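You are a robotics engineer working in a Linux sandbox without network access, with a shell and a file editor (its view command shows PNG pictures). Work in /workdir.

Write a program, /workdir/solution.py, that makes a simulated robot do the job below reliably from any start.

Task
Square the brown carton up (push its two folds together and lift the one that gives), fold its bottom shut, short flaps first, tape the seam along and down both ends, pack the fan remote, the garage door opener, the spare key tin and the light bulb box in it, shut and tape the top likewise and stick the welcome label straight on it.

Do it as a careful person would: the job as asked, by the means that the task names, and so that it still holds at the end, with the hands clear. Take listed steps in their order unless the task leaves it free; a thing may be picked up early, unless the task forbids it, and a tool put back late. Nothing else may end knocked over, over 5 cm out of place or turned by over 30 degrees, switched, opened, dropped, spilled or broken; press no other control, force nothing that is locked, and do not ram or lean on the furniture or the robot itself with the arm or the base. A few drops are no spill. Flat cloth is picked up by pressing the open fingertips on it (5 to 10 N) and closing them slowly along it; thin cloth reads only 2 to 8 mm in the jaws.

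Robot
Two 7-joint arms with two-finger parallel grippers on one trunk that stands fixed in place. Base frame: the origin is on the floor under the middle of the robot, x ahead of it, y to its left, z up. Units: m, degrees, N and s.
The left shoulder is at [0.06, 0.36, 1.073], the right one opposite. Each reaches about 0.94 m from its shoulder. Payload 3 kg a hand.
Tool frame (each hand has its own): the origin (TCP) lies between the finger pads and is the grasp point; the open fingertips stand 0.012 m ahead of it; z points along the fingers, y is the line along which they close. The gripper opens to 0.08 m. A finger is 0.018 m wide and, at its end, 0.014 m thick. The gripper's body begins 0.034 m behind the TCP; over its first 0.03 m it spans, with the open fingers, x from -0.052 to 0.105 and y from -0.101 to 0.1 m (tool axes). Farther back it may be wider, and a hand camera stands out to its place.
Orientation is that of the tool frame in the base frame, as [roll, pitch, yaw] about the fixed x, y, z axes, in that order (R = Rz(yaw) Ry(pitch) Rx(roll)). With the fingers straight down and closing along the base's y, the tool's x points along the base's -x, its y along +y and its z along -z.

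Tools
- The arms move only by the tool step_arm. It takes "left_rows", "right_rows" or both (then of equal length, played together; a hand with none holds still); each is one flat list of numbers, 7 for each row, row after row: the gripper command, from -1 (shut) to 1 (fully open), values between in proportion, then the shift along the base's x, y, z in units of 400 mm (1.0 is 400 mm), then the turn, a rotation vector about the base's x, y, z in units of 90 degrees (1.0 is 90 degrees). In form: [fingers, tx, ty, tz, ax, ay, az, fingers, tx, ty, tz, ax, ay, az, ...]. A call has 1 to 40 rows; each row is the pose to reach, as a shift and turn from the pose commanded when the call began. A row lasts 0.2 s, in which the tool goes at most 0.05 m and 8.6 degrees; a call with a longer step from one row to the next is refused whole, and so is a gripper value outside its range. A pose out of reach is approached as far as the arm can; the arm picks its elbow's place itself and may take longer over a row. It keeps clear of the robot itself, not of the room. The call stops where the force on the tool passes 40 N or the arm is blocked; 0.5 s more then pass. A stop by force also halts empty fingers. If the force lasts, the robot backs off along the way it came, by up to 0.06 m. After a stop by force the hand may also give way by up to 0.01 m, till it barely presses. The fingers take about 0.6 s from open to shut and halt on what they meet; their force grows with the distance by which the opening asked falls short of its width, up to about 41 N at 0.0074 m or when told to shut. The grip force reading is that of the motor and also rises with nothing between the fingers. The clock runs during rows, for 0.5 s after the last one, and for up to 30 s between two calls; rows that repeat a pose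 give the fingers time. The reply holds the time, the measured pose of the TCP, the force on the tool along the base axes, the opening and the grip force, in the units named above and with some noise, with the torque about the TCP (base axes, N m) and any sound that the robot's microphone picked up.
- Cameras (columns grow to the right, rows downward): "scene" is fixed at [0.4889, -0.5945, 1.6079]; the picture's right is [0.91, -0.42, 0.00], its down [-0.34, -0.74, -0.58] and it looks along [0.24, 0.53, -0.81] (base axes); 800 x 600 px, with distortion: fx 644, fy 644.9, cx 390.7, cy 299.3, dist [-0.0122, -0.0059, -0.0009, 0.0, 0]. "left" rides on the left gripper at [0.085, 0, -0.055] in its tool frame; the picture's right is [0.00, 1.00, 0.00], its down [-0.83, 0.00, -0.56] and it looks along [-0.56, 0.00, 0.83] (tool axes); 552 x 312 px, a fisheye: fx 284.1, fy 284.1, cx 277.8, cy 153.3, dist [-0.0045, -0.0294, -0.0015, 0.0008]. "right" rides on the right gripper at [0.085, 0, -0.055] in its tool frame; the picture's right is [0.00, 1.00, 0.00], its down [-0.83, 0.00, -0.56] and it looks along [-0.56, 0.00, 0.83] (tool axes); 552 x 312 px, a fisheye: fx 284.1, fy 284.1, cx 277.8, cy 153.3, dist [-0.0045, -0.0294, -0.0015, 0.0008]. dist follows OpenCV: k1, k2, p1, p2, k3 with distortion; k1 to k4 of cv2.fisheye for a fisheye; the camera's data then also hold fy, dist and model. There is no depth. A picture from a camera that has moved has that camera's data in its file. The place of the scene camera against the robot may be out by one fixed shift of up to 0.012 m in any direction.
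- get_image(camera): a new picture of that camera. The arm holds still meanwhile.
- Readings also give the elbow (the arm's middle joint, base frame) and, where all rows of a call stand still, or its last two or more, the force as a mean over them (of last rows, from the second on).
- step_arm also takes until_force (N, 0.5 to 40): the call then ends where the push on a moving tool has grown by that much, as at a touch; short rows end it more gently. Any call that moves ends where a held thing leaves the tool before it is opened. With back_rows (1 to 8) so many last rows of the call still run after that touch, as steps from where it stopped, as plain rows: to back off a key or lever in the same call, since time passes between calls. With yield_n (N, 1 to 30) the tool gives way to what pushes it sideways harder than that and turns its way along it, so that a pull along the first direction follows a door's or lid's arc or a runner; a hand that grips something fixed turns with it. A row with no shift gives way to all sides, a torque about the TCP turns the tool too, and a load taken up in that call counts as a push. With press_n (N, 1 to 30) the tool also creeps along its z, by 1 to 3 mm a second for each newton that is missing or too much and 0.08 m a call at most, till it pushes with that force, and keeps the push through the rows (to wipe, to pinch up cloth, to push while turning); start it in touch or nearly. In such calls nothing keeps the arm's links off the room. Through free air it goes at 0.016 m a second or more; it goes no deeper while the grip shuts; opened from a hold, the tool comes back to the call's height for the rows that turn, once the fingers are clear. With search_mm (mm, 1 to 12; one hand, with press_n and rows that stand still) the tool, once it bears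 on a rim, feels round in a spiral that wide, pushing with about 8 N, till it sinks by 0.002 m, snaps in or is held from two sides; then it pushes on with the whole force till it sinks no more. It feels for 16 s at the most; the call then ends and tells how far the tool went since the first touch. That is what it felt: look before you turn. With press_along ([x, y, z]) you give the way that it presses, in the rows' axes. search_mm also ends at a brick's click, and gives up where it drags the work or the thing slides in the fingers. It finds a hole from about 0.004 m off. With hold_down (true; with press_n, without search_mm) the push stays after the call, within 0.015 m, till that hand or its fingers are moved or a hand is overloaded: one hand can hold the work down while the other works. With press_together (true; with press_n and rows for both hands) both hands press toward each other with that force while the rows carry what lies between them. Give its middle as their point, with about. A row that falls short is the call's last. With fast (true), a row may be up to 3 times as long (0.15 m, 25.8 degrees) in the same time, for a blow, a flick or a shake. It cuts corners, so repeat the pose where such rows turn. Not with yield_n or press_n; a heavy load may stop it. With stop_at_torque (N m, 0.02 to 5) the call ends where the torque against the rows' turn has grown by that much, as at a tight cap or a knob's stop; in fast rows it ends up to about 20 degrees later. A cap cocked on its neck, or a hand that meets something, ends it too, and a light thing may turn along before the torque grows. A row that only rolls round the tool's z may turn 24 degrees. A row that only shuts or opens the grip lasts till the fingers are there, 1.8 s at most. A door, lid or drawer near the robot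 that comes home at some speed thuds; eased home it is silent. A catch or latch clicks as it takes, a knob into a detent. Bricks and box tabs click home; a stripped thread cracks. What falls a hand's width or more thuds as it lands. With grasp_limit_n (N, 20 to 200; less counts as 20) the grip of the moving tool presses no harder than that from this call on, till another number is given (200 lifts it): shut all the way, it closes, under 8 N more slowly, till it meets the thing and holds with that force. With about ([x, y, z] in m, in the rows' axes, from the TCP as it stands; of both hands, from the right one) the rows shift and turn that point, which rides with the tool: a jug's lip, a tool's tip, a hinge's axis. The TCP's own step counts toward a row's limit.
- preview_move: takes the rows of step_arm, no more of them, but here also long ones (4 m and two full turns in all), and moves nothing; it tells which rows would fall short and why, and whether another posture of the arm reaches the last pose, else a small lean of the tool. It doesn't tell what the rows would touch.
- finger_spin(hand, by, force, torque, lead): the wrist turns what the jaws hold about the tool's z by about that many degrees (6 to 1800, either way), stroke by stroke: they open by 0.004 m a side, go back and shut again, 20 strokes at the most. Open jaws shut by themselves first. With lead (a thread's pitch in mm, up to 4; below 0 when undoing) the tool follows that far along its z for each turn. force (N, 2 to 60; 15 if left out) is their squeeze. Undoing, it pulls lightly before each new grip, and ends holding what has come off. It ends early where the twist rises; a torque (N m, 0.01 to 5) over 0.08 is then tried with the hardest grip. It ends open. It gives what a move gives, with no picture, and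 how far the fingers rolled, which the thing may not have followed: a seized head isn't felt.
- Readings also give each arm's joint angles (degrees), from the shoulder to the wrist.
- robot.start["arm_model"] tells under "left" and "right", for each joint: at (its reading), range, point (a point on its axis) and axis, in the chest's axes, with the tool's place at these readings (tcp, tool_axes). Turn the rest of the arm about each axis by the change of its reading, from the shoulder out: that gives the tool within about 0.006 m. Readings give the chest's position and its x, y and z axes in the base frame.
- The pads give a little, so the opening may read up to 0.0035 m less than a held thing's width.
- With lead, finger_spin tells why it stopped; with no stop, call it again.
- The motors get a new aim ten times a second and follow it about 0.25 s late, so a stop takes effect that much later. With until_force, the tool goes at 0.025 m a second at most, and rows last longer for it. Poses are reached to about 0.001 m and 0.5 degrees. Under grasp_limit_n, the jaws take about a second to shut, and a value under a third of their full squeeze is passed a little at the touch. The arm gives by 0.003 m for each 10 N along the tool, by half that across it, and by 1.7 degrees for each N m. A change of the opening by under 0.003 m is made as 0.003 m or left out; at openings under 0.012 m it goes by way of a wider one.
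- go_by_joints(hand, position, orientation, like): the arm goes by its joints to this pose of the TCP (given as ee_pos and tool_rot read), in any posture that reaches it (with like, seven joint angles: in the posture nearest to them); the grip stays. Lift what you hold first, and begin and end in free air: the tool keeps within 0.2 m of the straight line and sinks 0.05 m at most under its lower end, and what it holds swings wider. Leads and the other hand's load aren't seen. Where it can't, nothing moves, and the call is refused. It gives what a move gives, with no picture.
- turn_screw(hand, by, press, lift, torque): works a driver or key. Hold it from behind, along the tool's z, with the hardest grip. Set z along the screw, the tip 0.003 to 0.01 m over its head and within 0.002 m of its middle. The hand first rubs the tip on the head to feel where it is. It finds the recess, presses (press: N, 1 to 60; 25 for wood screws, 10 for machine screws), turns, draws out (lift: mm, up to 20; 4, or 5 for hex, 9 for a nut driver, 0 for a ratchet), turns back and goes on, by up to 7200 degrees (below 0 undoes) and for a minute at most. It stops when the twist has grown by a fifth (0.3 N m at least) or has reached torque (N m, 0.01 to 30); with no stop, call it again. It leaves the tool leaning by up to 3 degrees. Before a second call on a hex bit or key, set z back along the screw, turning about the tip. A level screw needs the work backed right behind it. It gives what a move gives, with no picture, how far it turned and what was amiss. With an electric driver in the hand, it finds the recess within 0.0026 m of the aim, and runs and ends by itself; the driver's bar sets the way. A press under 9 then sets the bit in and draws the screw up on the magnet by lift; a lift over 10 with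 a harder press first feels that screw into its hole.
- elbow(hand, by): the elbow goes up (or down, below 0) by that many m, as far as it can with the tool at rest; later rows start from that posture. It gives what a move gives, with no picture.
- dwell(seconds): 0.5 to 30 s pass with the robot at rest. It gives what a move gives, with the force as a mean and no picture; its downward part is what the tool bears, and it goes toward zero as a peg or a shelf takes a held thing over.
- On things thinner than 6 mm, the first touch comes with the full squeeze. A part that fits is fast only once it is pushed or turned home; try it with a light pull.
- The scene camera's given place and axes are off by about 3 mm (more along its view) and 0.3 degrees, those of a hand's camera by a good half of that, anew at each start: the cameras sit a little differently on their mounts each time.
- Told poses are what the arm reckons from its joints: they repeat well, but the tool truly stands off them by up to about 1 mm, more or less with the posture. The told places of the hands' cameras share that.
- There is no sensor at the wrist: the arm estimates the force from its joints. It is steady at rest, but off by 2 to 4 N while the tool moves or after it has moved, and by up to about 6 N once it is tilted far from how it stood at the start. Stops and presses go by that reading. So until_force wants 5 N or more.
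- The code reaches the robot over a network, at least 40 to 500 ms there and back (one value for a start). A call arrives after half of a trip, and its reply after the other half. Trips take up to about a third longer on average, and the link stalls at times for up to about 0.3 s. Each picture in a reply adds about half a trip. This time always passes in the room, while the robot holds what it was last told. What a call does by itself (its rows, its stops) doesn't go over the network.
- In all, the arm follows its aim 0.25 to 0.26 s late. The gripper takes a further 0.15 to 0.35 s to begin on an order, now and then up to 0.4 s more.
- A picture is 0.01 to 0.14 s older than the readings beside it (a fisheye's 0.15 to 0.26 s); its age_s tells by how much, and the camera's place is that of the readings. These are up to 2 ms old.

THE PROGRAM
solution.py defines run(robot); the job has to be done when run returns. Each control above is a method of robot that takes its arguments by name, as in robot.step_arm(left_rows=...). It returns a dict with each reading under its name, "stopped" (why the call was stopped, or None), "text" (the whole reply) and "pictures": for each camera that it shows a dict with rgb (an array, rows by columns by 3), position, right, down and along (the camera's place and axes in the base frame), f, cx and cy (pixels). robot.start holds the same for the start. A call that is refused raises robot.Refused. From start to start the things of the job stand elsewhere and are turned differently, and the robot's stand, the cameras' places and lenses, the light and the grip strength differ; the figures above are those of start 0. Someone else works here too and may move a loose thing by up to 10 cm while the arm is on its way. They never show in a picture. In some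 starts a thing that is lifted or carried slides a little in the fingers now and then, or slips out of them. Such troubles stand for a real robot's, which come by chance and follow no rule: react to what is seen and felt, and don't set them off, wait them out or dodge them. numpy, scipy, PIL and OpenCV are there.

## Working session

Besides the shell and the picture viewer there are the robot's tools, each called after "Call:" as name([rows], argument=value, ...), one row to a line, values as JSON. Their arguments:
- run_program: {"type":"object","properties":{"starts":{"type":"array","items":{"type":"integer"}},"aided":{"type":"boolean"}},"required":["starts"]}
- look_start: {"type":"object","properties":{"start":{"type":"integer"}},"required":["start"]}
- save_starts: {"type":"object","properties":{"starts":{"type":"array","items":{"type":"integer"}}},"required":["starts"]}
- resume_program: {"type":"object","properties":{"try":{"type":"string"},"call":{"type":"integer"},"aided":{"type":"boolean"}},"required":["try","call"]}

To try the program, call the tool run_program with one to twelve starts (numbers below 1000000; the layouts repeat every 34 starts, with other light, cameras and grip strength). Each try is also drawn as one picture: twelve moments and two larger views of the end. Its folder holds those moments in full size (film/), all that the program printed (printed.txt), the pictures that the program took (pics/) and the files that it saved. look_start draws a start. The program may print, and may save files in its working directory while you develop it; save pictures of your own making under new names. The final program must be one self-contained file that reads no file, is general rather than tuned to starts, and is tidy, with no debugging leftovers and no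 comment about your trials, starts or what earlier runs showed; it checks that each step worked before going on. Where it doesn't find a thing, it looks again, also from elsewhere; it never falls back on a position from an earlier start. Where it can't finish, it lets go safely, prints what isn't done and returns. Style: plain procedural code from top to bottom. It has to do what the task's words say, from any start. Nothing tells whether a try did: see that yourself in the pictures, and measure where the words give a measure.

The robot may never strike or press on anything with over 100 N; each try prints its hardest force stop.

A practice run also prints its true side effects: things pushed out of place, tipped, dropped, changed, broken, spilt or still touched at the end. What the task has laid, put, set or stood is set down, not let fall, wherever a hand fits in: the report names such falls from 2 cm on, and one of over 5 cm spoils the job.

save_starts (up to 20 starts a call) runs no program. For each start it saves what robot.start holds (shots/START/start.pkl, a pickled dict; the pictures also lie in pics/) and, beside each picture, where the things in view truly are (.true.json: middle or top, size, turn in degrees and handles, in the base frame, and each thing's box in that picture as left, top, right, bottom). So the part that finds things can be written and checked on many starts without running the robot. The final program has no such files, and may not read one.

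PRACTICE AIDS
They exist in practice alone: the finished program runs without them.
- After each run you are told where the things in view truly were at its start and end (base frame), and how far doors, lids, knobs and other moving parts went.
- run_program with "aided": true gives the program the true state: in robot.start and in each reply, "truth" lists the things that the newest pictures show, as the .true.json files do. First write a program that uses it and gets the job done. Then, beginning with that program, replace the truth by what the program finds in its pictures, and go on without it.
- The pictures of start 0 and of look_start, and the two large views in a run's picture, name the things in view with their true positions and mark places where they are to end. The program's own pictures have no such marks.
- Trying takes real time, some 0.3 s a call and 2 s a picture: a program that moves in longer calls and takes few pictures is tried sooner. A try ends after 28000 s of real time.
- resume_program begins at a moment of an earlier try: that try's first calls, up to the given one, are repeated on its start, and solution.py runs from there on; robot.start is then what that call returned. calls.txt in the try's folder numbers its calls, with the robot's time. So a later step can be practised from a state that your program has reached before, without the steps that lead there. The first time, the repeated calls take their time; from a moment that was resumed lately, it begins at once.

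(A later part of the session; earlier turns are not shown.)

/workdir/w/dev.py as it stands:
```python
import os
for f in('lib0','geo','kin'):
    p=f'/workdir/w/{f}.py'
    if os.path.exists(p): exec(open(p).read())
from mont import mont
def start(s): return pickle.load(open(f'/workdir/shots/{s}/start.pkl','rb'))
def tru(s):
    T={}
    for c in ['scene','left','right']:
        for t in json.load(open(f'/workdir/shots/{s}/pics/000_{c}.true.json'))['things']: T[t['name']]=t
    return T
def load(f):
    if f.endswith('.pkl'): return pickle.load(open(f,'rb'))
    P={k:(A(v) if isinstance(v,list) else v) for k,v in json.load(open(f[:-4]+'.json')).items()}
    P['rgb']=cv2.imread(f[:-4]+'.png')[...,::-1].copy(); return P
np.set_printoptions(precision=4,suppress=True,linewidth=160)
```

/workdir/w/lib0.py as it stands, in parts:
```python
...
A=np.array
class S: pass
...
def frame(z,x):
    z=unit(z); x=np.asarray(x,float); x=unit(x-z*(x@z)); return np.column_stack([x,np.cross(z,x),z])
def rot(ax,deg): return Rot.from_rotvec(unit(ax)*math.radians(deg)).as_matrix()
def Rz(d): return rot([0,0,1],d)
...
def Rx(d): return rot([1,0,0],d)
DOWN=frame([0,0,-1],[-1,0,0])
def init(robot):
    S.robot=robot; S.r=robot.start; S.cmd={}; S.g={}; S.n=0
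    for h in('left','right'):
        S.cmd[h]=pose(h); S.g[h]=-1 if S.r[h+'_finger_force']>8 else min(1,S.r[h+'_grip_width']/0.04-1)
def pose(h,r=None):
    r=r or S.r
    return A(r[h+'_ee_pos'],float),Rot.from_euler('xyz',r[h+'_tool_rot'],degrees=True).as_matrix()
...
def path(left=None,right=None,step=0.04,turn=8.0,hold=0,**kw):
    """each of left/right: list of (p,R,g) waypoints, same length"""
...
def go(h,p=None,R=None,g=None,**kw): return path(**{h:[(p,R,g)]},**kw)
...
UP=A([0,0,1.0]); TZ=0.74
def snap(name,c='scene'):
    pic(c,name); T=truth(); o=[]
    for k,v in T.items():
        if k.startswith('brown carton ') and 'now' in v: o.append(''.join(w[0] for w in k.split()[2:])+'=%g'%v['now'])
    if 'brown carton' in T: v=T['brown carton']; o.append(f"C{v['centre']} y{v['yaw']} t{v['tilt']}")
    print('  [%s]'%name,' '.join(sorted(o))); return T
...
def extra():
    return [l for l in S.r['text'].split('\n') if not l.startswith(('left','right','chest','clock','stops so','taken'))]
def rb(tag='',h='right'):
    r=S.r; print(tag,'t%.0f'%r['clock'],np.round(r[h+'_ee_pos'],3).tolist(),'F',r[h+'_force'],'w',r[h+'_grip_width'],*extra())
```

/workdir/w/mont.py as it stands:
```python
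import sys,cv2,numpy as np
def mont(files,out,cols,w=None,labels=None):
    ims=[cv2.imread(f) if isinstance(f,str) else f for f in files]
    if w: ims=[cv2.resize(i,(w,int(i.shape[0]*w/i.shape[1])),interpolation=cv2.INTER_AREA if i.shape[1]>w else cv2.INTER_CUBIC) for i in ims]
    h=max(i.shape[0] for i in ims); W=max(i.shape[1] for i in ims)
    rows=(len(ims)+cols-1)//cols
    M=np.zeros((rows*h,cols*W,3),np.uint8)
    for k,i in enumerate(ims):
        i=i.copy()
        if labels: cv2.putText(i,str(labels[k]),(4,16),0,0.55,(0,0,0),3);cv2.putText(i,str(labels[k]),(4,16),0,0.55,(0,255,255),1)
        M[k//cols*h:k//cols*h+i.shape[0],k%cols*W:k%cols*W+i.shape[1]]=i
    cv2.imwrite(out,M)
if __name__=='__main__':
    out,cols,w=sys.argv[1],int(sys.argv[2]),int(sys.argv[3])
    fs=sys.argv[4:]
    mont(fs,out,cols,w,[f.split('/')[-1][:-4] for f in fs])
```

Call:
resume_program(try="runs/017_start19", call=98, aided=true)

```text
start 19: the program ran to its end; ended at 195 s after 44 calls; force stops 0; side effects: ho carton back bottom is still touched; ho carton front bottom is still touched; picture: runs/021_start19/film.png
truly, at the start (base frame, m): brown carton middle [0.634, -0.133, 0.742], turned -83.0 degrees; fan remote middle [0.723, 0.176, 0.75], turned -26.0 degrees; brown carton inside top [0.59, -0.139, 0.823], turned -83.0 degrees; garage door opener middle [0.478, 0.138, 0.75], turned 42.0 degrees; spare key tin middle [0.593, 0.082, 0.752], turned 43.0 degrees; light bulb box middle [0.679, 0.067, 0.759], turned -82.0 degrees; welcome label middle [0.821, 0.051, 0.815], turned -100.0 degrees; globe bulb middle [0.53, 0.438, 0.772], turned -90.0 degrees; brown carton back bottom flap middle [0.564, -0.304, 0.751], turned to 0.0 degrees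 (shut 90.0, open 0.0); brown carton back wall middle [0.654, -0.292, 0.751], turned to 178.0 degrees (shut 90.0, open 0.0); brown carton right bottom flap middle [0.571, -0.333, 0.745], turned to -0.0 degrees (shut 90.0, open 0.0); brown carton right wall middle [0.658, -0.322, 0.745], turned to 2.0 degrees (shut 90.0, open 0.0); finial nut middle [0.53, 0.482, 0.774], turned -90.0 degrees; brown carton back top flap middle [0.745, -0.28, 0.751], turned to 0.0 degrees (shut 90.0, open 0.0); center post middle [0.53, 0.525, 0.791], turned -90.0 degrees; brown carton right top flap middle [0.745, -0.311, 0.745], turned to -0.0 degrees (shut 90.0, open 0.0)
truly, at the end (base frame, m): brown carton middle [0.571, -0.192, 0.895], turned -85.0 degrees; fan remote middle [0.723, 0.176, 0.75], turned -26.0 degrees; brown carton inside top [0.659, -0.185, 0.924], turned -85.0 degrees; garage door opener middle [0.478, 0.138, 0.75], turned 42.0 degrees; spare key tin middle [0.593, 0.082, 0.752], turned 43.0 degrees; light bulb box middle [0.681, 0.067, 0.759], turned -80.0 degrees; brown carton front bottom flap middle [0.618, -0.188, 0.959], turned to 58.3 degrees (shut 90.0, open 0.0); brown carton left bottom flap middle [0.653, -0.117, 0.926], turned to 90.5 degrees (shut 90.0, open 0.0); brown carton back bottom flap middle [0.715, -0.187, 0.945], turned to 50.9 degrees (shut 90.0, open 0.0); brown carton right bottom flap middle [0.667, -0.259, 0.925], turned to 90.8 degrees (shut 90.0, open 0.0); brown carton back wall middle [0.731, -0.186, 0.864], turned to 92.3 degrees (shut 90.0, open 0.0); brown carton front top flap middle [0.553, -0.194, 0.806], turned to -0.0 degrees (shut 90.0, open 0.0); brown carton right wall middle [0.66, -0.3, 0.88], turned to 87.6 degrees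 (shut 90.0, open 0.0); brown carton right top flap middle [0.643, -0.302, 0.794], turned to -0.0 degrees (shut 90.0, open 0.0); label feeder middle [0.846, 0.047, 0.777], turned -100.0 degrees; red tape gun middle [0.691, -0.54, 0.769], turned -2.0 degrees
truly, parts that move: brown carton back bottom flap turns from 90 (shut) to 0 (open) degrees: 0 at the start, 0 to 50.9 on the way, 50.9 at the end; brown carton back wall turns from 90 (shut) to 0 (open) degrees: 178 at the start, 92.2 to 178 on the way, 92.3 at the end; brown carton right bottom flap turns from 90 (shut) to 0 (open) degrees: -0 at the start, -0 to 152.4 on the way, 90.8 at the end; brown carton right wall turns from 90 (shut) to 0 (open) degrees: 2 at the start, 2 to 87.8 on the way, 87.6 at the end; brown carton back top flap turns from 90 (shut) to 0 (open) degrees: 0 at the start, -0.9 to 12.8 on the way, 12.8 at the end; brown carton right top flap turns from 90 (shut) to 0 (open) degrees: -0 at the start, -0 to -0 on the way, -0 at the end; brown carton left bottom flap turns from 90 (shut) to 0 (open) degrees: 64.1 at the start, 64.1 to 152 on the way, 90.5 at the end; brown carton left wall turns from 90 (shut) to 0 (open) degrees: 87.7 at the start, 87.4 to 87.8 on the way, 87.6 at the end
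  [aleft] C[0.519, -0.197, 0.871] y-85.0 t90 bbf=0 bw=92.5 fbf=0.1 lbf=152 ltf=0 lw=87.5 rbf=109.1 rtf=-0 rw=87.5
  [aright] C[0.52, -0.197, 0.872] y-85.0 t90 bbf=0 bw=92.6 fbf=0.1 lbf=109.8 ltf=0 lw=87.4 rbf=152.4 rtf=-0 rw=87.4
  [end] C[0.52, -0.197, 0.871] y-85.0 t90 bbf=0 bw=92.4 fbf=0.1 lbf=98.8 ltf=0 lw=87.6 rbf=99.6 rtf=-0 rw=87.6
0 t155 [0.52, -0.197, 1.015] F [-0.5, -0.7, 5.5] w 0.04
20 t157 [0.547, -0.194, 1.014] F [-5.0, -1.1, 8.7] w 0.04
  [n20] C[0.529, -0.196, 0.871] y-85.0 t90 bbf=0 bw=92.4 fbf=12.2 ftf=-2.5 lbf=97.2 ltf=0 lw=87.6 rbf=97.6 rw=87.6
50 t160 [0.58, -0.191, 0.991] F [0.0, -1.7, 8.2] w 0.04
  [n50] C[0.52, -0.196, 0.871] y-85.0 t90 bbf=0 bw=92.4 fbf=47 ftf=4 lbf=97.2 ltf=0 lw=87.6 rbf=97.5 rw=87.6
88 t162 [0.597, -0.19, 0.941] F [2.2, -3.0, 5.7] w 0.04
  [n88] C[0.515, -0.197, 0.871] y-85.0 t90 bbf=0 btf=0 bw=92.4 fbf=87.2 ftf=3.2 lbf=96.7 lw=87.6 rbf=97.4 rw=87.6
  [nr] C[0.518, -0.197, 0.871] y-85.0 t90 bbf=0 bw=92.4 fbf=49.1 ftf=1.2 lbf=92.9 ltf=0 lw=87.6 rbf=93.7 rw=87.6
0 t172 [0.68, -0.183, 1.015] F [0.4, -1.3, 4.1] w 0.04
20 t174 [0.655, -0.184, 1.014] F [1.4, 0.0, 7.6] w 0.04
  [f20] C[0.512, -0.197, 0.871] y-85.0 t90 bbf=8.4 btf=-0.9 bw=92.4 fbf=49 lbf=90.6 ltf=0 lw=87.6 rbf=90.9 rw=87.6
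50 t176 [0.621, -0.188, 0.987] F [0.5, 1.8, 0.3] w 0.04
  [f50] C[0.519, -0.196, 0.871] y-86.0 t90 bbf=17.8 btf=0.8 bw=92.4 fbf=49 lbf=90.6 ltf=0 lw=87.6 rbf=90.8 rw=87.6
88 t179 [0.605, -0.189, 0.944] F [-1.3, -0.5, 13.4] w 0.04
  [f88] C[0.533, -0.195, 0.871] y-86.0 t90 bbf=30.9 btf=10 bw=92.4 fbf=47.2 ftf=-0.2 lbf=90.5 lw=87.6 rbf=90.8 rw=87.6
  [fr] C[0.52, -0.196, 0.871] y-85.0 t90 bbf=19.3 btf=1.3 bw=92.4 fbf=47.2 lbf=90.5 ltf=0 lw=87.6 rbf=90.8 rw=87.6
  [l0] C[0.52, -0.196, 0.871] y-85.0 t90 bbf=19.3 btf=1.3 bw=92.4 fbf=47.2 ftf=-0 lbf=90.5 lw=87.6 rbf=90.8 rw=87.6
l t193 [0.601, -0.161, 0.96] F [-2.0, -1.0, 8.5] w 0.0799
l t195 [0.603, -0.161, 0.949] F [-0.6, 1.3, 18.2] w 0.0799
  [l1] C[0.571, -0.192, 0.895] y-85.0 t101 bbf=50.9 btf=12.8 bw=92.4 fbf=58.3 ftf=-0 lbf=90.5 lw=87.6 rbf=90.8 rw=87.6
  [s1] C[0.571, -0.192, 0.895] y-85.0 t101 bbf=50.9 btf=12.8 bw=92.4 fbf=58.3 ftf=-0 lbf=90.5 lw=87.6 rbf=90.8 rw=87.6
```

```bash
cd /workdir
cp w/e1.py w/e_short2.py; sed -n 99,116p runs/021_start19/calls.txt
cat > w/e1.py <<'E'
def boxpose(T):
    v=T['brown carton']; e=Rz(v['yaw'])@[1,0,0]; n=-np.cross(UP,e)
    return A([*v['centre'][:2],0])-n*0.0815,e,n
def run(robot):
    init(robot)
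    C,e,n=boxpose(snap('st','right'))
    R0=frame(-e,UP)
    path(left=[([0.5,0.15,1.12],DOWN,None)],right=[(C+e*0.17+UP*1.06,None,0.0)])
    for s,nm in((-n,'n'),(n,'f')):
        H=C-s*0.0815+UP*0.922+e*0.097
        def P(f,out=0,g=None):
            Q=rot(np.cross(UP,s),f); return H+Q@UP*0.068+e*out,Q@R0,g
        path(right=[P(0,0.05,0.0),P(0)],step=0.025); go('right',g=-1); rb(0)
        for a,b in((0,20),(20,50),(50,75)):
            if not path(right=[P(f) for f in np.linspace(a,b,5)[1:]],hold=1): return
            rb(b); snap(f'{nm}{b}','right')
        robot.dwell(seconds=4)
        path(right=[P(f) for f in(67,60,52,45)]); go('right',g=-0.5); path(right=[P(45,0.05)]); C,e,n=boxpose(snap(f'{nm}r','right'))
    go('right',[0.5,-0.45,1.12])
    R=frame(-UP*math.cos(0.5)+e*math.sin(0.5),e)
    T=C-e*0.02+UP*0.924
    go('left',T+UP*0.12-R[:,2]*0.012,R,1.0); snap('l0','left')
    go('left',T+UP*0.02-R[:,2]*0.012,step=0.015); rb('l',"left")
    go('left',T+UP*0.003-R[:,2]*0.012,step=0.005,hold=2); rb('l',"left"); snap('l1','left'); snap('s1')
E
cat w/lib0.py w/e1.py > solution.py
```

```text
99 124.7 s step_arm
100 126.3 s step_arm
101 128.5 s step_arm
102 134.1 s dwell
103 134.2 s get_image
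104 136.2 s step_arm
105 138.4 s step_arm
106 144.0 s dwell
107 144.1 s get_image
108 145.9 s step_arm
109 148.3 s step_arm
110 148.4 s get_image
111 150.7 s step_arm
112 152.7 s step_arm
113 153.5 s step_arm
114 154.9 s step_arm
115 157.1 s step_arm
116 157.2 s get_image
```

Call:
resume_program(try="runs/021_start19", call=110, aided=true)

```text
start 19: the program ran to its end; ended at 197 s after 35 calls; force stops 0; side effects: ho carton back bottom is still touched; ho carton front bottom is still touched; picture: runs/022_start19/film.png
truly, at the start (base frame, m): brown carton middle [0.634, -0.133, 0.742], turned -83.0 degrees; fan remote middle [0.723, 0.176, 0.75], turned -26.0 degrees; brown carton inside top [0.59, -0.139, 0.823], turned -83.0 degrees; garage door opener middle [0.478, 0.138, 0.75], turned 42.0 degrees; spare key tin middle [0.593, 0.082, 0.752], turned 43.0 degrees; light bulb box middle [0.679, 0.067, 0.759], turned -82.0 degrees; welcome label middle [0.821, 0.051, 0.815], turned -100.0 degrees; globe bulb middle [0.53, 0.438, 0.772], turned -90.0 degrees; brown carton back bottom flap middle [0.564, -0.304, 0.751], turned to 0.0 degrees (shut 90.0, open 0.0); brown carton back wall middle [0.654, -0.292, 0.751], turned to 178.0 degrees (shut 90.0, open 0.0); brown carton right bottom flap middle [0.571, -0.333, 0.745], turned to -0.0 degrees (shut 90.0, open 0.0); brown carton right wall middle [0.658, -0.322, 0.745], turned to 2.0 degrees (shut 90.0, open 0.0); finial nut middle [0.53, 0.482, 0.774], turned -90.0 degrees; brown carton back top flap middle [0.745, -0.28, 0.751], turned to 0.0 degrees (shut 90.0, open 0.0); center post middle [0.53, 0.525, 0.791], turned -90.0 degrees; brown carton right top flap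 middle [0.745, -0.311, 0.745], turned to -0.0 degrees (shut 90.0, open 0.0)
truly, at the end (base frame, m): brown carton middle [0.518, -0.198, 0.871], turned -85.0 degrees; brown carton inside top [0.6, -0.191, 0.916], turned -85.0 degrees; garage door opener middle [0.478, 0.138, 0.75], turned 42.0 degrees; spare key tin middle [0.593, 0.082, 0.752], turned 43.0 degrees; welcome label middle [0.821, 0.051, 0.815], turned -100.0 degrees; brown carton left bottom flap middle [0.592, -0.123, 0.918], turned to 90.5 degrees (shut 90.0, open 0.0); brown carton back bottom flap middle [0.642, -0.194, 0.932], turned to 75.4 degrees (shut 90.0, open 0.0); brown carton front bottom flap middle [0.558, -0.195, 0.93], turned to 79.3 degrees (shut 90.0, open 0.0); brown carton right bottom flap middle [0.608, -0.265, 0.918], turned to 90.8 degrees (shut 90.0, open 0.0); brown carton back wall middle [0.682, -0.19, 0.871], turned to 92.4 degrees (shut 90.0, open 0.0); brown carton right wall middle [0.61, -0.306, 0.871], turned to 87.6 degrees (shut 90.0, open 0.0); brown carton front top flap middle [0.519, -0.198, 0.78], turned to 1.7 degrees (shut 90.0, open 0.0); brown carton right top flap middle [0.61, -0.306, 0.784], turned to -0.0 degrees (shut 90.0, open 0.0); label feeder middle [0.846, 0.047, 0.777], turned -100.0 degrees; red tape gun middle [0.691, -0.54, 0.769], turned -2.0 degrees; carton leaflet middle [0.992, -0.344, 0.873], turned -94.0 degrees
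truly, parts that move: brown carton back bottom flap turns from 90 (shut) to 0 (open) degrees: 0 at the start, 0 to 75.4 on the way, 75.4 at the end; brown carton back wall turns from 90 (shut) to 0 (open) degrees: 178 at the start, 92.2 to 178 on the way, 92.4 at the end; brown carton right bottom flap turns from 90 (shut) to 0 (open) degrees: -0 at the start, -0 to 152.4 on the way, 90.8 at the end; brown carton right wall turns from 90 (shut) to 0 (open) degrees: 2 at the start, 2 to 87.8 on the way, 87.6 at the end; brown carton back top flap turns from 90 (shut) to 0 (open) degrees: 0 at the start, 0 to 1.4 on the way, 0.5 at the end; brown carton right top flap turns from 90 (shut) to 0 (open) degrees: -0 at the start, -0 to -0 on the way, -0 at the end; brown carton left bottom flap turns from 90 (shut) to 0 (open) degrees: 64.1 at the start, 64.1 to 152 on the way, 90.5 at the end; brown carton left wall turns from 90 (shut) to 0 (open) degrees: 87.7 at the start, 87.4 to 87.8 on the way, 87.6 at the end
  [st] C[0.52, -0.197, 0.871] y-85.0 t90 bbf=0 bw=92.4 fbf=0.1 lbf=98.8 ltf=0 lw=87.6 rbf=99.6 rtf=-0 rw=87.6
0 t156 [0.528, -0.294, 0.99] F [-1.6, -1.2, 2.0] w 0.0031
20 t158 [0.552, -0.292, 0.987] F [-3.5, -0.2, 4.2] w 0.0031
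  [n20] C[0.522, -0.196, 0.872] y-85.0 t90 bbf=0 bw=92.4 fbf=18.6 ftf=0.9 lbf=91.3 lw=87.6 rbf=91.6 rtf=-0 rw=87.6
50 t160 [0.58, -0.29, 0.967] F [-2.2, -0.4, 6.9] w 0.0031
  [n50] C[0.521, -0.197, 0.871] y-85.0 t90 bbf=0 bw=92.4 fbf=49.2 ftf=1 lbf=90.9 lw=87.6 rbf=91.2 rtf=-0 rw=87.6
75 t162 [0.595, -0.288, 0.944] F [-3.7, -2.6, 14.6] w 0.0034
  [n75] C[0.523, -0.197, 0.872] y-85.0 t90 bbf=0 bw=92.3 fbf=71.1 ftf=0.1 lbf=90.6 lw=87.7 rbf=91.1 rtf=-0 rw=87.7
  [nr] C[0.521, -0.196, 0.871] y-86.0 t90 bbf=0 btf=0.7 bw=92.4 fbf=39.8 ftf=1 lbf=90.6 rbf=90.8 rtf=-0 rw=87.6
0 t173 [0.691, -0.28, 0.99] F [-1.7, -0.5, 0.6] w 0.0031
20 t175 [0.668, -0.282, 0.987] F [-0.1, -0.8, 3.9] w 0.0031
  [f20] C[0.519, -0.197, 0.871] y-85.0 t90 bbf=19 btf=0.7 bw=92.3 fbf=39.7 lbf=90.5 lw=87.7 rbf=90.8 rtf=-0 rw=87.7
50 t177 [0.639, -0.284, 0.967] F [-0.5, 0.5, 6.3] w 0.0031
  [f50] C[0.52, -0.197, 0.871] y-85.0 t90 bbf=49.4 btf=0.6 bw=92.4 fbf=39.7 lbf=90.5 lw=87.6 rbf=90.8 rtf=-0 rw=87.6
75 t178 [0.625, -0.285, 0.946] F [0.0, 1.0, 22.1] w 0.0035
  [f75] C[0.517, -0.198, 0.872] y-85.0 t90 bbf=69.9 bw=92.4 fbf=39.7 ftf=1.7 lbf=90.5 lw=87.6 rbf=90.8 rtf=-0 rw=87.6
  [fr] C[0.519, -0.198, 0.871] y-85.0 t90 bbf=39.1 bw=92.4 fbf=39.7 ftf=1 lbf=90.5 lw=87.6 rbf=90.8 rtf=-0 rw=87.6
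  [l0] C[0.519, -0.198, 0.871] y-85.0 t90 bbf=39.1 bw=92.4 fbf=39.7 ftf=1 lbf=90.5 lw=87.6 rbf=90.8 rtf=-0 rw=87.6
l t195 [0.6, -0.165, 0.961] F [-0.4, 0.7, 9.5] w 0.0797
l t197 [0.601, -0.165, 0.947] F [0.1, -1.9, 14.7] w 0.0792
  [l1] C[0.518, -0.198, 0.871] y-85.0 t90 bbf=75.4 bw=92.4 fbf=79.3 ftf=1.7 lbf=90.5 lw=87.6 rbf=90.8 rtf=-0 rw=87.6
  [s1] C[0.518, -0.198, 0.871] y-85.0 t90 bbf=75.4 bw=92.4 fbf=79.3 ftf=1.7 lbf=90.5 lw=87.6 rbf=90.8 rtf=-0 rw=87.6
```

```bash
cd /workdir
cp w/e1.py w/e_long.py; tail -12 runs/022_start19/calls.txt
cat > w/k1.py <<'E'
from dev import *
st=start(19); arm=Arm(st,'right')
print(np.degrees(arm.lo),np.degrees(arm.hi))
ROLLER=A([-.1825,-.0335,0])
def gp(c,T,ang):
    R=frame(np.cross(T,UP),UP)@Rz(-ang); return c-R@ROLLER,R
rng=np.random.default_rng(0)
for top in(.924,.85):
  for C in(A([.56,-.2,0]),A([.66,-.2,0])):
    for yaw in(90,110,135,180):
        T=Rz(yaw)@[1,0,0]
        L=[gp(C-T*.126+UP*(top-.05),T,-30),gp(C-T*.12+UP*(top+.01),T,-20),gp(C+UP*(top+.012),T,20),gp(C+T*.12+UP*(top+.012),T,50),gp(C+T*.126+UP*(top-.05),T,70),gp(C+T*.126+UP*(top-.06),T,45)]
        best=None
        for k in range(25):
            q=rng.uniform(arm.lo,arm.hi)*.8+.1*(arm.lo+arm.hi) if k else arm.q0
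            Q=[];ok=True
            for p,R in L:
                q,n=arm.ik(p,R,q,it=80); Q.append(q); ok&=n<2e-3
                if not ok: break
            if ok:
                Q=A(Q); m=np.degrees(np.minimum(Q-arm.lo,arm.hi-Q).min())
                if best is None or m>best[0]: best=(m,Q)
        print(top,C[:2],yaw,None if best is None else (round(best[0]),np.degrees(best[1][0]).round(),np.degrees(best[1][4]).round()))
E
cd w; python k1.py
```

```text
134 183.3 s dwell
135 184.7 s step_arm
136 185.9 s step_arm
137 186.9 s step_arm
138 187.0 s get_image
139 188.9 s step_arm
140 192.9 s step_arm
141 193.0 s get_image
142 195.1 s step_arm
143 196.8 s step_arm
144 196.9 s get_image
145 197.1 s get_image
[-164.  -99. -164.    6. -164.  -33. -209.] [164.  99. 164. 174. 164. 179. 119.]
0.924 [ 0.56 -0.2 ] 90 None
0.924 [ 0.56 -0.2 ] 110 None
0.924 [ 0.56 -0.2 ] 135 None
0.924 [ 0.56 -0.2 ] 180 None
0.924 [ 0.66 -0.2 ] 90 None
0.924 [ 0.66 -0.2 ] 110 None
0.924 [ 0.66 -0.2 ] 135 None
0.924 [ 0.66 -0.2 ] 180 None
0.85 [ 0.56 -0.2 ] 90 None
0.85 [ 0.56 -0.2 ] 110 None
0.85 [ 0.56 -0.2 ] 135 None
0.85 [ 0.56 -0.2 ] 180 (3, array([-10.,  62.,  11.,  65.,  79.,  89.,  84.]), array([-24.,  11.,  11., 170.,  77.,  88., -70.]))
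0.85 [ 0.66 -0.2 ] 90 None
0.85 [ 0.66 -0.2 ] 110 None
0.85 [ 0.66 -0.2 ] 135 (2, array([ 122.,  -75., -111.,   92.,   65.,   27.,   67.]), array([ 154.,  -39., -124.,  149.,  160.,   73.,  -98.]))
0.85 [ 0.66 -0.2 ] 180 None
```

```bash
cd /workdir/w; cat > k1.py <<'E'
from dev import *
st=start(19); arm=Arm(st,'right')
ROLLER=A([-.1825,-.0335,0])
def gp(c,T,ang):
    R=frame(np.cross(T,UP),UP)@Rz(-ang); return c-R@ROLLER,R
rng=np.random.default_rng(0)
for top in(.924,):
  for C in(A([.6,-.2,0]),):
    for yaw in(45,90,135,180,225,270,315):
        T=Rz(yaw)@[1,0,0]
        L=[gp(C-T*.126+UP*(top-.05),T,-30),gp(C-T*.12+UP*(top+.01),T,-20),gp(C+UP*(top+.012),T,20),gp(C+T*.12+UP*(top+.012),T,50),gp(C+T*.126+UP*(top-.05),T,70)]
        print('yaw',yaw)
        for p,R in L:
            sol=[]
            for k in range(14):
                q=rng.uniform(arm.lo,arm.hi)*.8+.1*(arm.lo+arm.hi) if k else arm.q0
                q,n=arm.ik(p,R,q,it=100)
                if n<2e-3: sol.append((np.degrees(np.minimum(q-arm.lo,arm.hi-q).min()),q))
            sol.sort(key=lambda s:-s[0])
            print('  ',p.round(2),len(sol),*( [round(sol[0][0]),np.degrees(sol[0][1]).round()] if sol else []))
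E
python k1.py
```

```text
yaw 45
   [ 0.43 -0.37  1.02] 10 3 [ 113.   69.  -59.  161.  105.  -30. -143.]
   [ 0.45 -0.35  1.09] 7 6 [ 14. -32.  15. 168. -99.  72. -20.]
   [ 0.62 -0.18  1.12] 7 50 [ 74.  10. -39. 124. -92.  79. -67.]
   [ 0.77 -0.03  1.08] 5 48 [  62.   51.  -36.   74.  -69.   70. -113.]
   [0.8  0.   0.97] 3 30 [  40.   69.    1.   47.  -93.   86. -133.]
yaw 90
   [ 0.6  -0.45  1.02] 1 2 [ 73. -62. -94. 146. 162.  42. -21.]
   [ 0.6  -0.41  1.09] 0
   [ 0.6  -0.17  1.12] 9 18 [  55.  -11.  -30.  143. -146.   51.  -49.]
   [0.6  0.04 1.08] 9 26 [ -19.   32.   71.  125. -138.   80. -100.]
   [0.6  0.09 0.97] 9 55 [  93.   42.  -49.  111. -109.   47.  -90.]
yaw 135
   [ 0.77 -0.37  1.02] 5 55 [-40.  33.  31. 108. 105.  57.  64.]
   [ 0.75 -0.35  1.09] 10 56 [-44.  21.  37. 114. 108.  56.  60.]
   [ 0.58 -0.18  1.12] 8 30 [-105.   26.  119.  143.  134.   38.   -6.]
   [ 0.43 -0.03  1.08] 0
   [0.4  0.   0.97] 6 6 [ -27.  -86.  105.  155. -158.   49.    6.]
yaw 180
   [ 0.85 -0.2   1.02] 7 22 [-10.  66.  14.  48.  76.  89.  97.]
   [ 0.81 -0.2   1.09] 8 34 [-10.  49.  10.  66.  82.  90.  85.]
   [ 0.57 -0.2   1.12] 4 46 [ -4.   5.  -2. 128.  86.  95.  27.]
   [ 0.36 -0.2   1.08] 7 9 [-64. -38.  50. 165.  93. 124. -13.]
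   [ 0.31 -0.2   0.97] 7 4 [-69. -13.  59. 170.  83. 103. -55.]
yaw 225
   [ 0.77 -0.03  1.02] 0
   [ 0.75 -0.05  1.09] 0
   [ 0.58 -0.22  1.12] 5 47 [ -6.  34.   1.  85.  59. 132.  29.]
   [ 0.43 -0.37  1.08] 9 52 [  99.  -40. -112.  116.   24.  118.    2.]
   [ 0.4  -0.4   0.97] 11 57 [-29.  27.   5. 117.  25. 122. -53.]
yaw 270
   [0.6  0.05 1.02] 0
   [0.6  0.01 1.09] 0
   [ 0.6  -0.23  1.12] 0
   [ 0.6  -0.44  1.08] 0
   [ 0.6  -0.49  0.97] 0
yaw 315
   [ 0.43 -0.03  1.02] 7 20 [ 61.  63. -31.  52.   1. 159.   4.]
   [ 0.45 -0.05  1.09] 11 18 [ 73.  75. -69.  50.  -8. 161. -52.]
   [ 0.62 -0.22  1.12] 0
   [ 0.77 -0.37  1.08] 0
   [ 0.8  -0.4   0.97] 0
```

```bash
cd /workdir
cat > w/e1.py <<'E'
def boxpose(T):
    v=T['brown carton']; e=Rz(v['yaw'])@[1,0,0]; n=-np.cross(UP,e)
    return A([*v['centre'][:2],0])-n*0.0815,e,n
ROLLER=A([-.1825,-.0335,0])
def gp(c,T,ang):
    R=frame(np.cross(T,UP),UP)@Rz(-ang); return c-R@ROLLER,R,None
def run(robot):
    init(robot)
    C0=A([0.601,-0.190,0]); C1=A([0.61,-0.20,0]); y0=-85
    path(left=[([0.45,0.2,1.12],DOWN,None)],right=[([0.52,-0.25,1.12],Rz(y0)@DOWN,0.0)])
    def hp(C,yaw,z): 
        Q=Rz(yaw); return C+Q@[0,-0.0815,0]+UP*z,Q@DOWN
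    go('right',*hp(C0,y0,1.05),0.0); go('right',*hp(C0,y0,0.988),step=0.02); go('right',g=-1); rb()
    path(right=[(*hp(C0+(C1-C0)*k,y0*(1-k),0.988),None) for k in np.linspace(0,1,15)[1:]],turn=6); rb()
    go('right',g=0); go('right',*hp(C1,0,1.08)); C,e,n=boxpose(snap('s0','right'))
    G=A([0.691,-0.54,0.769]); Q=Rz(-2); gr=G+Q@[-0.04,-0.0175,0]
    R0=frame(e,UP)
    path(right=[(gr+UP*0.3,Q@DOWN,0.5),(gr+UP*0.06,None,None)],left=[(C-e*0.2+UP*1.05+A([0,0.2,0]),frame(e-UP*0.5+n,UP),0.0),(C-e*0.16+UP*0.99,R0,None)])
    go('right',gr,step=0.02); go('right',g=-1); go('right',gr+UP*0.1); rb('gun')
    for s,nm in((-n,'n'),(n,'f')):
        H=C-s*0.0815+UP*0.922-e*0.097
        def P(f,out=0,g=None):
            Q=rot(np.cross(UP,s),f); return H+Q@UP*0.070-e*out,Q@R0,g
        path(left=[P(0,0.05,0.0),P(0)],step=0.025); go('left',g=-1); rb(0,'left')
        path(left=[P(f) for f in np.linspace(0,72,11)[1:]],hold=1); rb(72,'left')
        robot.dwell(seconds=4)
        path(left=[P(f) for f in(64,56,48,40)]); go('left',g=-0.5); path(left=[P(40,0.05)]); C,e,n=boxpose(snap(f'{nm}r','left'))
    R=frame(-UP*math.cos(0.5)+e*math.sin(0.5),-e)
    T=C-e*0.01+UP*0.924
    path(left=[(C-e*0.17+UP*1.06,frame(e-UP,-UP)@Rz(90),1.0),(T+UP*0.1-R[:,2]*0.012,R,1.0)]); snap('l0','left')
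    go('left',T+UP*0.012-R[:,2]*0.012,step=0.015); go('left',g=-0.3); rb('l',"left")
    go('left',T-UP*0.002-R[:,2]*0.012,step=0.005,hold=2); rb('l',"left"); snap('l1','left'); snap('s1')
    go('right',[0.66,-0.52,1.1]); go('right',*gp(C+e*0.16+UP*0.93+n*0.2,-e,-15)); go('right',*gp(C+e*0.16+UP*0.874,-e,-15)); rb('pre'); snap('s2'); print(S.r['text'])
E
cat w/lib0.py w/e1.py > solution.py
```

```text
(no output)
```

Call:
resume_program(try="runs/021_start19", call=110, aided=true)

```text
start 19: the program crashed; ended at 170 s after 10 calls; force stops 0; side effects: none; picture: runs/023_start19/film.png
truly, at the start (base frame, m): brown carton middle [0.634, -0.133, 0.742], turned -83.0 degrees; fan remote middle [0.723, 0.176, 0.75], turned -26.0 degrees; brown carton inside top [0.59, -0.139, 0.823], turned -83.0 degrees; garage door opener middle [0.478, 0.138, 0.75], turned 42.0 degrees; spare key tin middle [0.593, 0.082, 0.752], turned 43.0 degrees; light bulb box middle [0.679, 0.067, 0.759], turned -82.0 degrees; welcome label middle [0.821, 0.051, 0.815], turned -100.0 degrees; globe bulb middle [0.53, 0.438, 0.772], turned -90.0 degrees; brown carton back bottom flap middle [0.564, -0.304, 0.751], turned to 0.0 degrees (shut 90.0, open 0.0); brown carton back wall middle [0.654, -0.292, 0.751], turned to 178.0 degrees (shut 90.0, open 0.0); brown carton right bottom flap middle [0.571, -0.333, 0.745], turned to -0.0 degrees (shut 90.0, open 0.0); brown carton right wall middle [0.658, -0.322, 0.745], turned to 2.0 degrees (shut 90.0, open 0.0); finial nut middle [0.53, 0.482, 0.774], turned -90.0 degrees; brown carton back top flap middle [0.745, -0.28, 0.751], turned to 0.0 degrees (shut 90.0, open 0.0); center post middle [0.53,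 0.525, 0.791], turned -90.0 degrees; brown carton right top flap middle [0.745, -0.311, 0.745], turned to -0.0 degrees (shut 90.0, open 0.0)
truly, at the end (base frame, m): brown carton middle [0.61, -0.281, 0.871], turned 0.0 degrees; fan remote middle [0.723, 0.176, 0.75], turned -26.0 degrees; brown carton inside top [0.61, -0.2, 0.916], turned 0.0 degrees; garage door opener middle [0.478, 0.138, 0.75], turned 42.0 degrees; spare key tin middle [0.593, 0.082, 0.752], turned 43.0 degrees; light bulb box middle [0.681, 0.067, 0.759], turned -80.0 degrees; welcome label middle [0.821, 0.051, 0.815], turned -100.0 degrees; brown carton back bottom flap middle [0.617, -0.118, 0.963], turned to 0.0 degrees (shut 90.0, open 0.0); brown carton left bottom flap middle [0.542, -0.201, 0.916], turned to 93.7 degrees (shut 90.0, open 0.0); red tape gun middle [0.691, -0.54, 0.769], turned -2.0 degrees; brown carton left wall middle [0.501, -0.199, 0.871], turned to 87.6 degrees (shut 90.0, open 0.0); brown carton back wall middle [0.617, -0.118, 0.871], turned to 92.4 degrees (shut 90.0, open 0.0); brown carton front bottom flap middle [0.61, -0.282, 0.963], turned to -0.3 degrees (shut 90.0, open 0.0); brown carton left top flap middle [0.501, -0.199, 0.784], turned to 0.0 degrees (shut 90.0, open 0.0); brown carton right bottom flap middle [0.685, -0.198, 0.915], turned to 94.1 degrees (shut 90.0, open 0.0); brown carton back top flap middle [0.617, -0.118, 0.78], turned to 0.3 degrees (shut 90.0, open 0.0)
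truly, parts that move: brown carton back bottom flap turns from 90 (shut) to 0 (open) degrees: 0 at the start, 0 to 0 on the way, 0 at the end; brown carton back wall turns from 90 (shut) to 0 (open) degrees: 178 at the start, 92.4 to 178 on the way, 92.4 at the end; brown carton right bottom flap turns from 90 (shut) to 0 (open) degrees: -0 at the start, -0 to 99.6 on the way, 94.1 at the end; brown carton right wall turns from 90 (shut) to 0 (open) degrees: 2 at the start, 2 to 87.6 on the way, 87.6 at the end; brown carton back top flap turns from 90 (shut) to 0 (open) degrees: 0 at the start, 0 to 0.3 on the way, 0.3 at the end; brown carton right top flap turns from 90 (shut) to 0 (open) degrees: -0 at the start, -0 to -0 on the way, -0 at the end; brown carton left bottom flap turns from 90 (shut) to 0 (open) degrees: 98.8 at the start, 93.7 to 98.8 on the way, 93.7 at the end; brown carton front bottom flap turns from 90 (shut) to 0 (open) degrees: 0.1 at the start, -0.4 to 0.1 on the way, -0.3 at the end
 t156 [0.52, -0.198, 0.988] F [-1.9, -0.8, 0.5] w 0.0031
 t162 [0.611, -0.282, 0.988] F [-2.7, -0.4, 1.3] w 0.0031
  [s0] C[0.61, -0.281, 0.871] y0.0 t90 bbf=0 bw=92.4 fbf=-0.3 ftf=0.5 lbf=93.7 ltf=0 lw=87.6 rbf=94.1 rw=87.6
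Traceback (most recent call last):
  File "solution.py", line 119, in run
    path(right=[(gr+UP*0.3,Q@DOWN,0.5),(gr+UP*0.06,None,None)],left=[(C-e*0.2+UP*1.05+A([0,0.2,0]),frame(e-UP*0.5+n,UP),0.0),(C-e*0.16+UP*0.99,R0,None)])
    ~~~~^^^^^^^^^^^^^^^^^^^^^^^^^^^^^^^^^^^^^^^^^^^^^^^^^^^^^^^^^^^^^^^^^^^^^^^^^^^^^^^^^^^^^^^^^^^^^^^^^^^^^^^^^^^^^^^^^^^^^^^^^^^^^^^^^^^^^^^^^^^^^^^^^
  File "solution.py", line 56, in path
    S.r=S.robot.step_arm(**args,**kw); S.n+=1
        ~~~~~~~~~~~~~~~~^^^^^^^^^^^^^
Refused: row 1 steps farther than a row can; nothing moved
```

```bash
cd /workdir/w; cat >> dev.py <<'E'
def margins(arm,L,n=12,seed=0):
    rng=np.random.default_rng(seed); best=None
    for k in range(n):
        q=rng.uniform(arm.lo,arm.hi)*.7+.15*(arm.lo+arm.hi) if k else arm.q0
        Q=[];ok=True
        for p,R,*_ in L:
            q,e=arm.ik(A(p,float),R,q,it=80); Q.append(q); ok&=e<2e-3
            if not ok: break
        if ok:
            Q=A(Q); m=np.degrees(np.minimum(Q-arm.lo,arm.hi-Q).min())
            if k==0: print('   from home',round(m),np.degrees(Q[0]).round(),np.degrees(Q[-1]).round())
            if best is None or m>best[0]: best=(m,Q)
    print('   best     ',None if best is None else f"{round(best[0])} {np.degrees(best[1][0]).round()} {np.degrees(best[1][-1]).round()}")
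E
cat > k1.py <<'E'
from dev import *
st=start(19); L=Arm(st,'left'); print(np.degrees(L.lo),np.degrees(L.hi))
X=A([1.,0,0]);Y=A([0,1.,0])
for C in(A([.56,-.2,0]),A([.66,-.25,0])):
  for up in(1,-1):
    print(C,'cam',up)
    margins(L,[(C-X*.097+UP*.922+Rx(f)@UP*.07,Rx(f)@frame(X,UP*up)) for f in(0,-35,-72,-35,0,35,72)])
  for lean in(0,.5):
    for xs in(1,-1):
      print('hold',lean,xs); margins(L,[(C+UP*.93,frame(-UP+X*lean,X*xs))])
E
python k1.py; grep -n "" ../runs/023_start19/calls.txt | tail -4
```

```text
[-164.  -99. -164.    6. -164.  -33. -209.] [164.  99. 164. 174. 164. 179. 119.]
[ 0.56 -0.2   0.  ] cam 1
   from home 45 [  46.   33.   26.  110. -115.   86.  -41.] [  56.   47.   19.   93. -114.   86. -115.]
   best      54 [  72.   31.   -3.  109. -106.   75.  -38.] [  75.   45.   -5.   92. -102.   75. -112.]
[ 0.56 -0.2   0.  ] cam -1
   best      None
hold 0 1
   from home 50 [  29.   49.   28.   71.  -23.   66. -121.] [  29.   49.   28.   71.  -23.   66. -121.]
   best      54 [  48.   45.   -0.   71.    0.   63. -132.] [  48.   45.   -0.   71.    0.   63. -132.]
hold 0 -1
   from home 52 [ 36.  47.  18.  71. -14.  64.  55.] [ 36.  47.  18.  71. -14.  64.  55.]
   best      53 [54. 46. -8. 71.  7. 63. 45.] [54. 46. -8. 71.  7. 63. 45.]
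hold 0.5 1
   from home 58 [ 30.  41.  27.  88. -54.  48. -96.] [ 30.  41.  27.  88. -54.  48. -96.]
   best      62 [  53.   37.   -3.   90.  -31.   39. -107.] [  53.   37.   -3.   90.  -31.   39. -107.]
hold 0.5 -1
   from home 40 [ 41.  38.  12.  89. -43.  43.  79.] [ 41.  38.  12.  89. -43.  43.  79.]
   best      55 [ 67.  39. -20.  91. -15.  36.  64.] [ 67.  39. -20.  91. -15.  36.  64.]
[ 0.66 -0.25  0.  ] cam 1
   from home 38 [  49.   45.   17.   88. -118.   76.  -48.] [  57.   61.   11.   65. -114.   74. -125.]
   best      38 [  56.   44.    7.   87. -113.   72.  -46.] [  62.   61.    3.   65. -108.   71. -124.]
[ 0.66 -0.25  0.  ] cam -1
   best      None
hold 0 1
   best      None
hold 0 -1
   best      None
hold 0.5 1
   from home 32 [  38.   67.   27.   43.  -50.   61. -114.] [  38.   67.   27.   43.  -50.   61. -114.]
   best      35 [  50.   64.   -2.   45.  -22.   55. -121.] [  50.   64.   -2.   45.  -22.   55. -121.]
hold 0.5 -1
   from home 35 [ 45.  64.   8.  45. -32.  57.  62.] [ 45.  64.   8.  45. -32.  57.  62.]
   best      35 [ 45.  64.   8.  45. -32.  57.  62.] [ 45.  64.   8.  45. -32.  57.  62.]
116:116 163.7 s step_arm
117:117 164.9 s step_arm
118:118 165.0 s get_image
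119:119 170.0 s step_arm
```

```bash
cd /workdir; cat > w/lib1.py <<'E'
def swing_twist(R):
    z=R[:,2]; ax=np.cross(-UP,z); s=np.linalg.norm(ax)
    sw=ax/s*math.atan2(s,-z[2]) if s>1e-9 else np.zeros(3)
    M=Rot.from_rotvec(-sw).as_matrix()@R@DOWN.T
    return A([*sw,math.radians((math.degrees(math.atan2(M[1,0],M[0,0]))+105)%360-105)])
def from_swing_twist(v): return Rot.from_rotvec(v[:3]).as_matrix()@Rz(math.degrees(v[3]))@DOWN
def angle(R1,R2): return math.degrees(Rot.from_matrix(R1@R2.T).magnitude())
def blend(R1,R2):
    if angle(R1,R2)<25:
        rv=Rot.from_matrix(R2@R1.T).as_rotvec()
        return lambda t: Rot.from_rotvec(rv*t).as_matrix()@R1
    a,b=swing_twist(R1),swing_twist(R2)
    return lambda t: from_swing_twist(a+(b-a)*t)
def path(left=None,right=None,step=0.04,turn=8.0,hold=0,**kw):
    W={h:w for h,w in(('left',left),('right',right)) if w is not None}
    n=max(len(w) for w in W.values())
    seq={h:[] for h in W}; cur={h:(*S.cmd[h],S.g[h]) for h in W}
    for i in range(n):
        tg={}; m=1
        for h in W:
            p,R,g=W[h][min(i,len(W[h])-1)]
            p=cur[h][0] if p is None else A(p,float); R=cur[h][1] if R is None else R; g=cur[h][2] if g is None else g
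            b=blend(cur[h][1],R); tg[h]=(p,b,g)
            rate=max(angle(b(t),b(t+0.125)) for t in np.arange(8)/8)*8
            m=max(m,math.ceil(np.linalg.norm(p-cur[h][0])/step-1e-6),math.ceil(rate/turn-1e-6))
        for h in W:
            p,b,g=tg[h]
            seq[h]+=[(cur[h][0]+(p-cur[h][0])*k/m,b(k/m),g) for k in range(1,m+1)]
            cur[h]=seq[h][-1]
    for h in W: seq[h]+=[seq[h][-1]]*hold
    N=len(seq[h]); i=0
    while i<N:
        j=min(N,i+40)
        for h in W:
            j=next((k for k in range(i,j) if angle(seq[h][k][1],S.cmd[h][1])>165),j)
        args={h+'_rows':[float(v) for p,R,g in seq[h][i:j] for v in(g,*((p-S.cmd[h][0])/0.4),*(Rot.from_matrix(R@S.cmd[h][1].T).as_rotvec()/(math.pi/2)))] for h in W}
        S.r=S.robot.step_arm(**args,**kw); S.n+=1
        odd=[l for l in extra() if l.strip()]
        if odd and 'as much as was asked' not in odd[0]: print('   !!',*[o[:260] for o in odd])
        for h in W:
            S.g[h]=seq[h][j-1][2]
            S.cmd[h]=pose(h) if S.r['stopped'] or any(k in kw for k in('press_n','yield_n')) else seq[h][j-1][:2]
            p,R=pose(h)
            if not S.r['stopped'] and(np.linalg.norm(p-S.cmd[h][0])>0.016 or angle(R,S.cmd[h][1])>5): print('   off',h,(p-S.cmd[h][0]).round(3),round(angle(R,S.cmd[h][1])),S.r[h+'_joint angles'])
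        if S.r['stopped']: return False
        i=j
    return True
def rb(tag='',h='right'):
    r=S.r; print(tag,'t%.0f'%r['clock'],np.round(r[h+'_ee_pos'],3).tolist(),'F',r[h+'_force'],'w',r[h+'_grip_width'])
def boxpose(T):
    v=T['brown carton']; e=Rz(v['yaw'])@[1,0,0]; n=-np.cross(UP,e)
    return A([*v['centre'][:2],0])-n*0.0815,e,n
ROLLER=A([-.1825,-.0335,0])
def gp(c,T,ang):
    R=frame(np.cross(T,UP),UP)@Rz(-ang); return c-R@ROLLER,R,None
E
cat > w/e1.py <<'E'
def run(robot):
    init(robot)
    C,e,n=A([0.6135,-0.20,0]),A([1.,0,0]),A([0,-1.,0])
    G=A([0.691,-0.54,0.769]); Q=Rz(-2); gr=G+Q@[-0.04,-0.0175,0]
    R0=frame(e,UP)
    path(right=[(gr+UP*0.3,Q@DOWN,0.5),(gr+UP*0.06,None,None)])
    go('right',gr,step=0.02); go('right',g=-1); go('right',gr+UP*0.1); rb('gun')
    path(left=[(C-e*0.16+UP*0.99+A([0,0.15,0.05]),R0,0.0),(C-e*0.16+UP*0.99,R0,None)]); print(S.r['left_joint angles'],S.r['left_elbow'])
    for s,nm in((-n,'n'),(n,'f')):
        H=C-s*0.0815+UP*0.922-e*0.097
        def P(f,out=0,g=None):
            Q=rot(np.cross(UP,s),f); return H+Q@UP*0.070-e*out,Q@R0,g
        path(left=[P(0,0.05,0.0),P(0)],step=0.025); go('left',g=-1); rb(0,'left')
        path(left=[P(f) for f in np.linspace(0,72,11)[1:]],hold=1); rb(72,'left')
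        robot.dwell(seconds=4)
        path(left=[P(f) for f in(64,56,48,40)]); go('left',g=-0.5); path(left=[P(40,0.05)]); snap(f'{nm}r','left')
    R=frame(-UP*math.cos(0.5)+e*math.sin(0.5),e)
    T=C-e*0.01+UP*0.924
    path(left=[(C-e*0.15+UP*1.06,R,1.0),(T+UP*0.1-R[:,2]*0.012,R,1.0)]); snap('l0','left')
    go('left',T+UP*0.012-R[:,2]*0.012,step=0.015); go('left',g=-0.3); rb('l',"left")
    go('left',T-UP*0.002-R[:,2]*0.012,step=0.005,hold=2); rb('l',"left"); snap('l1','left'); snap('s1')
    go('right',[0.66,-0.52,1.1]); go('right',*gp(C+e*0.16+UP*0.93+n*0.2,-e,-10)); go('right',*gp(C+e*0.16+UP*0.874,-e,-10)); rb('pre');print(S.r['right_joint angles']); snap('s2')
E
cat w/lib0.py w/lib1.py w/e1.py > solution.py
```

```text
(no output)
```

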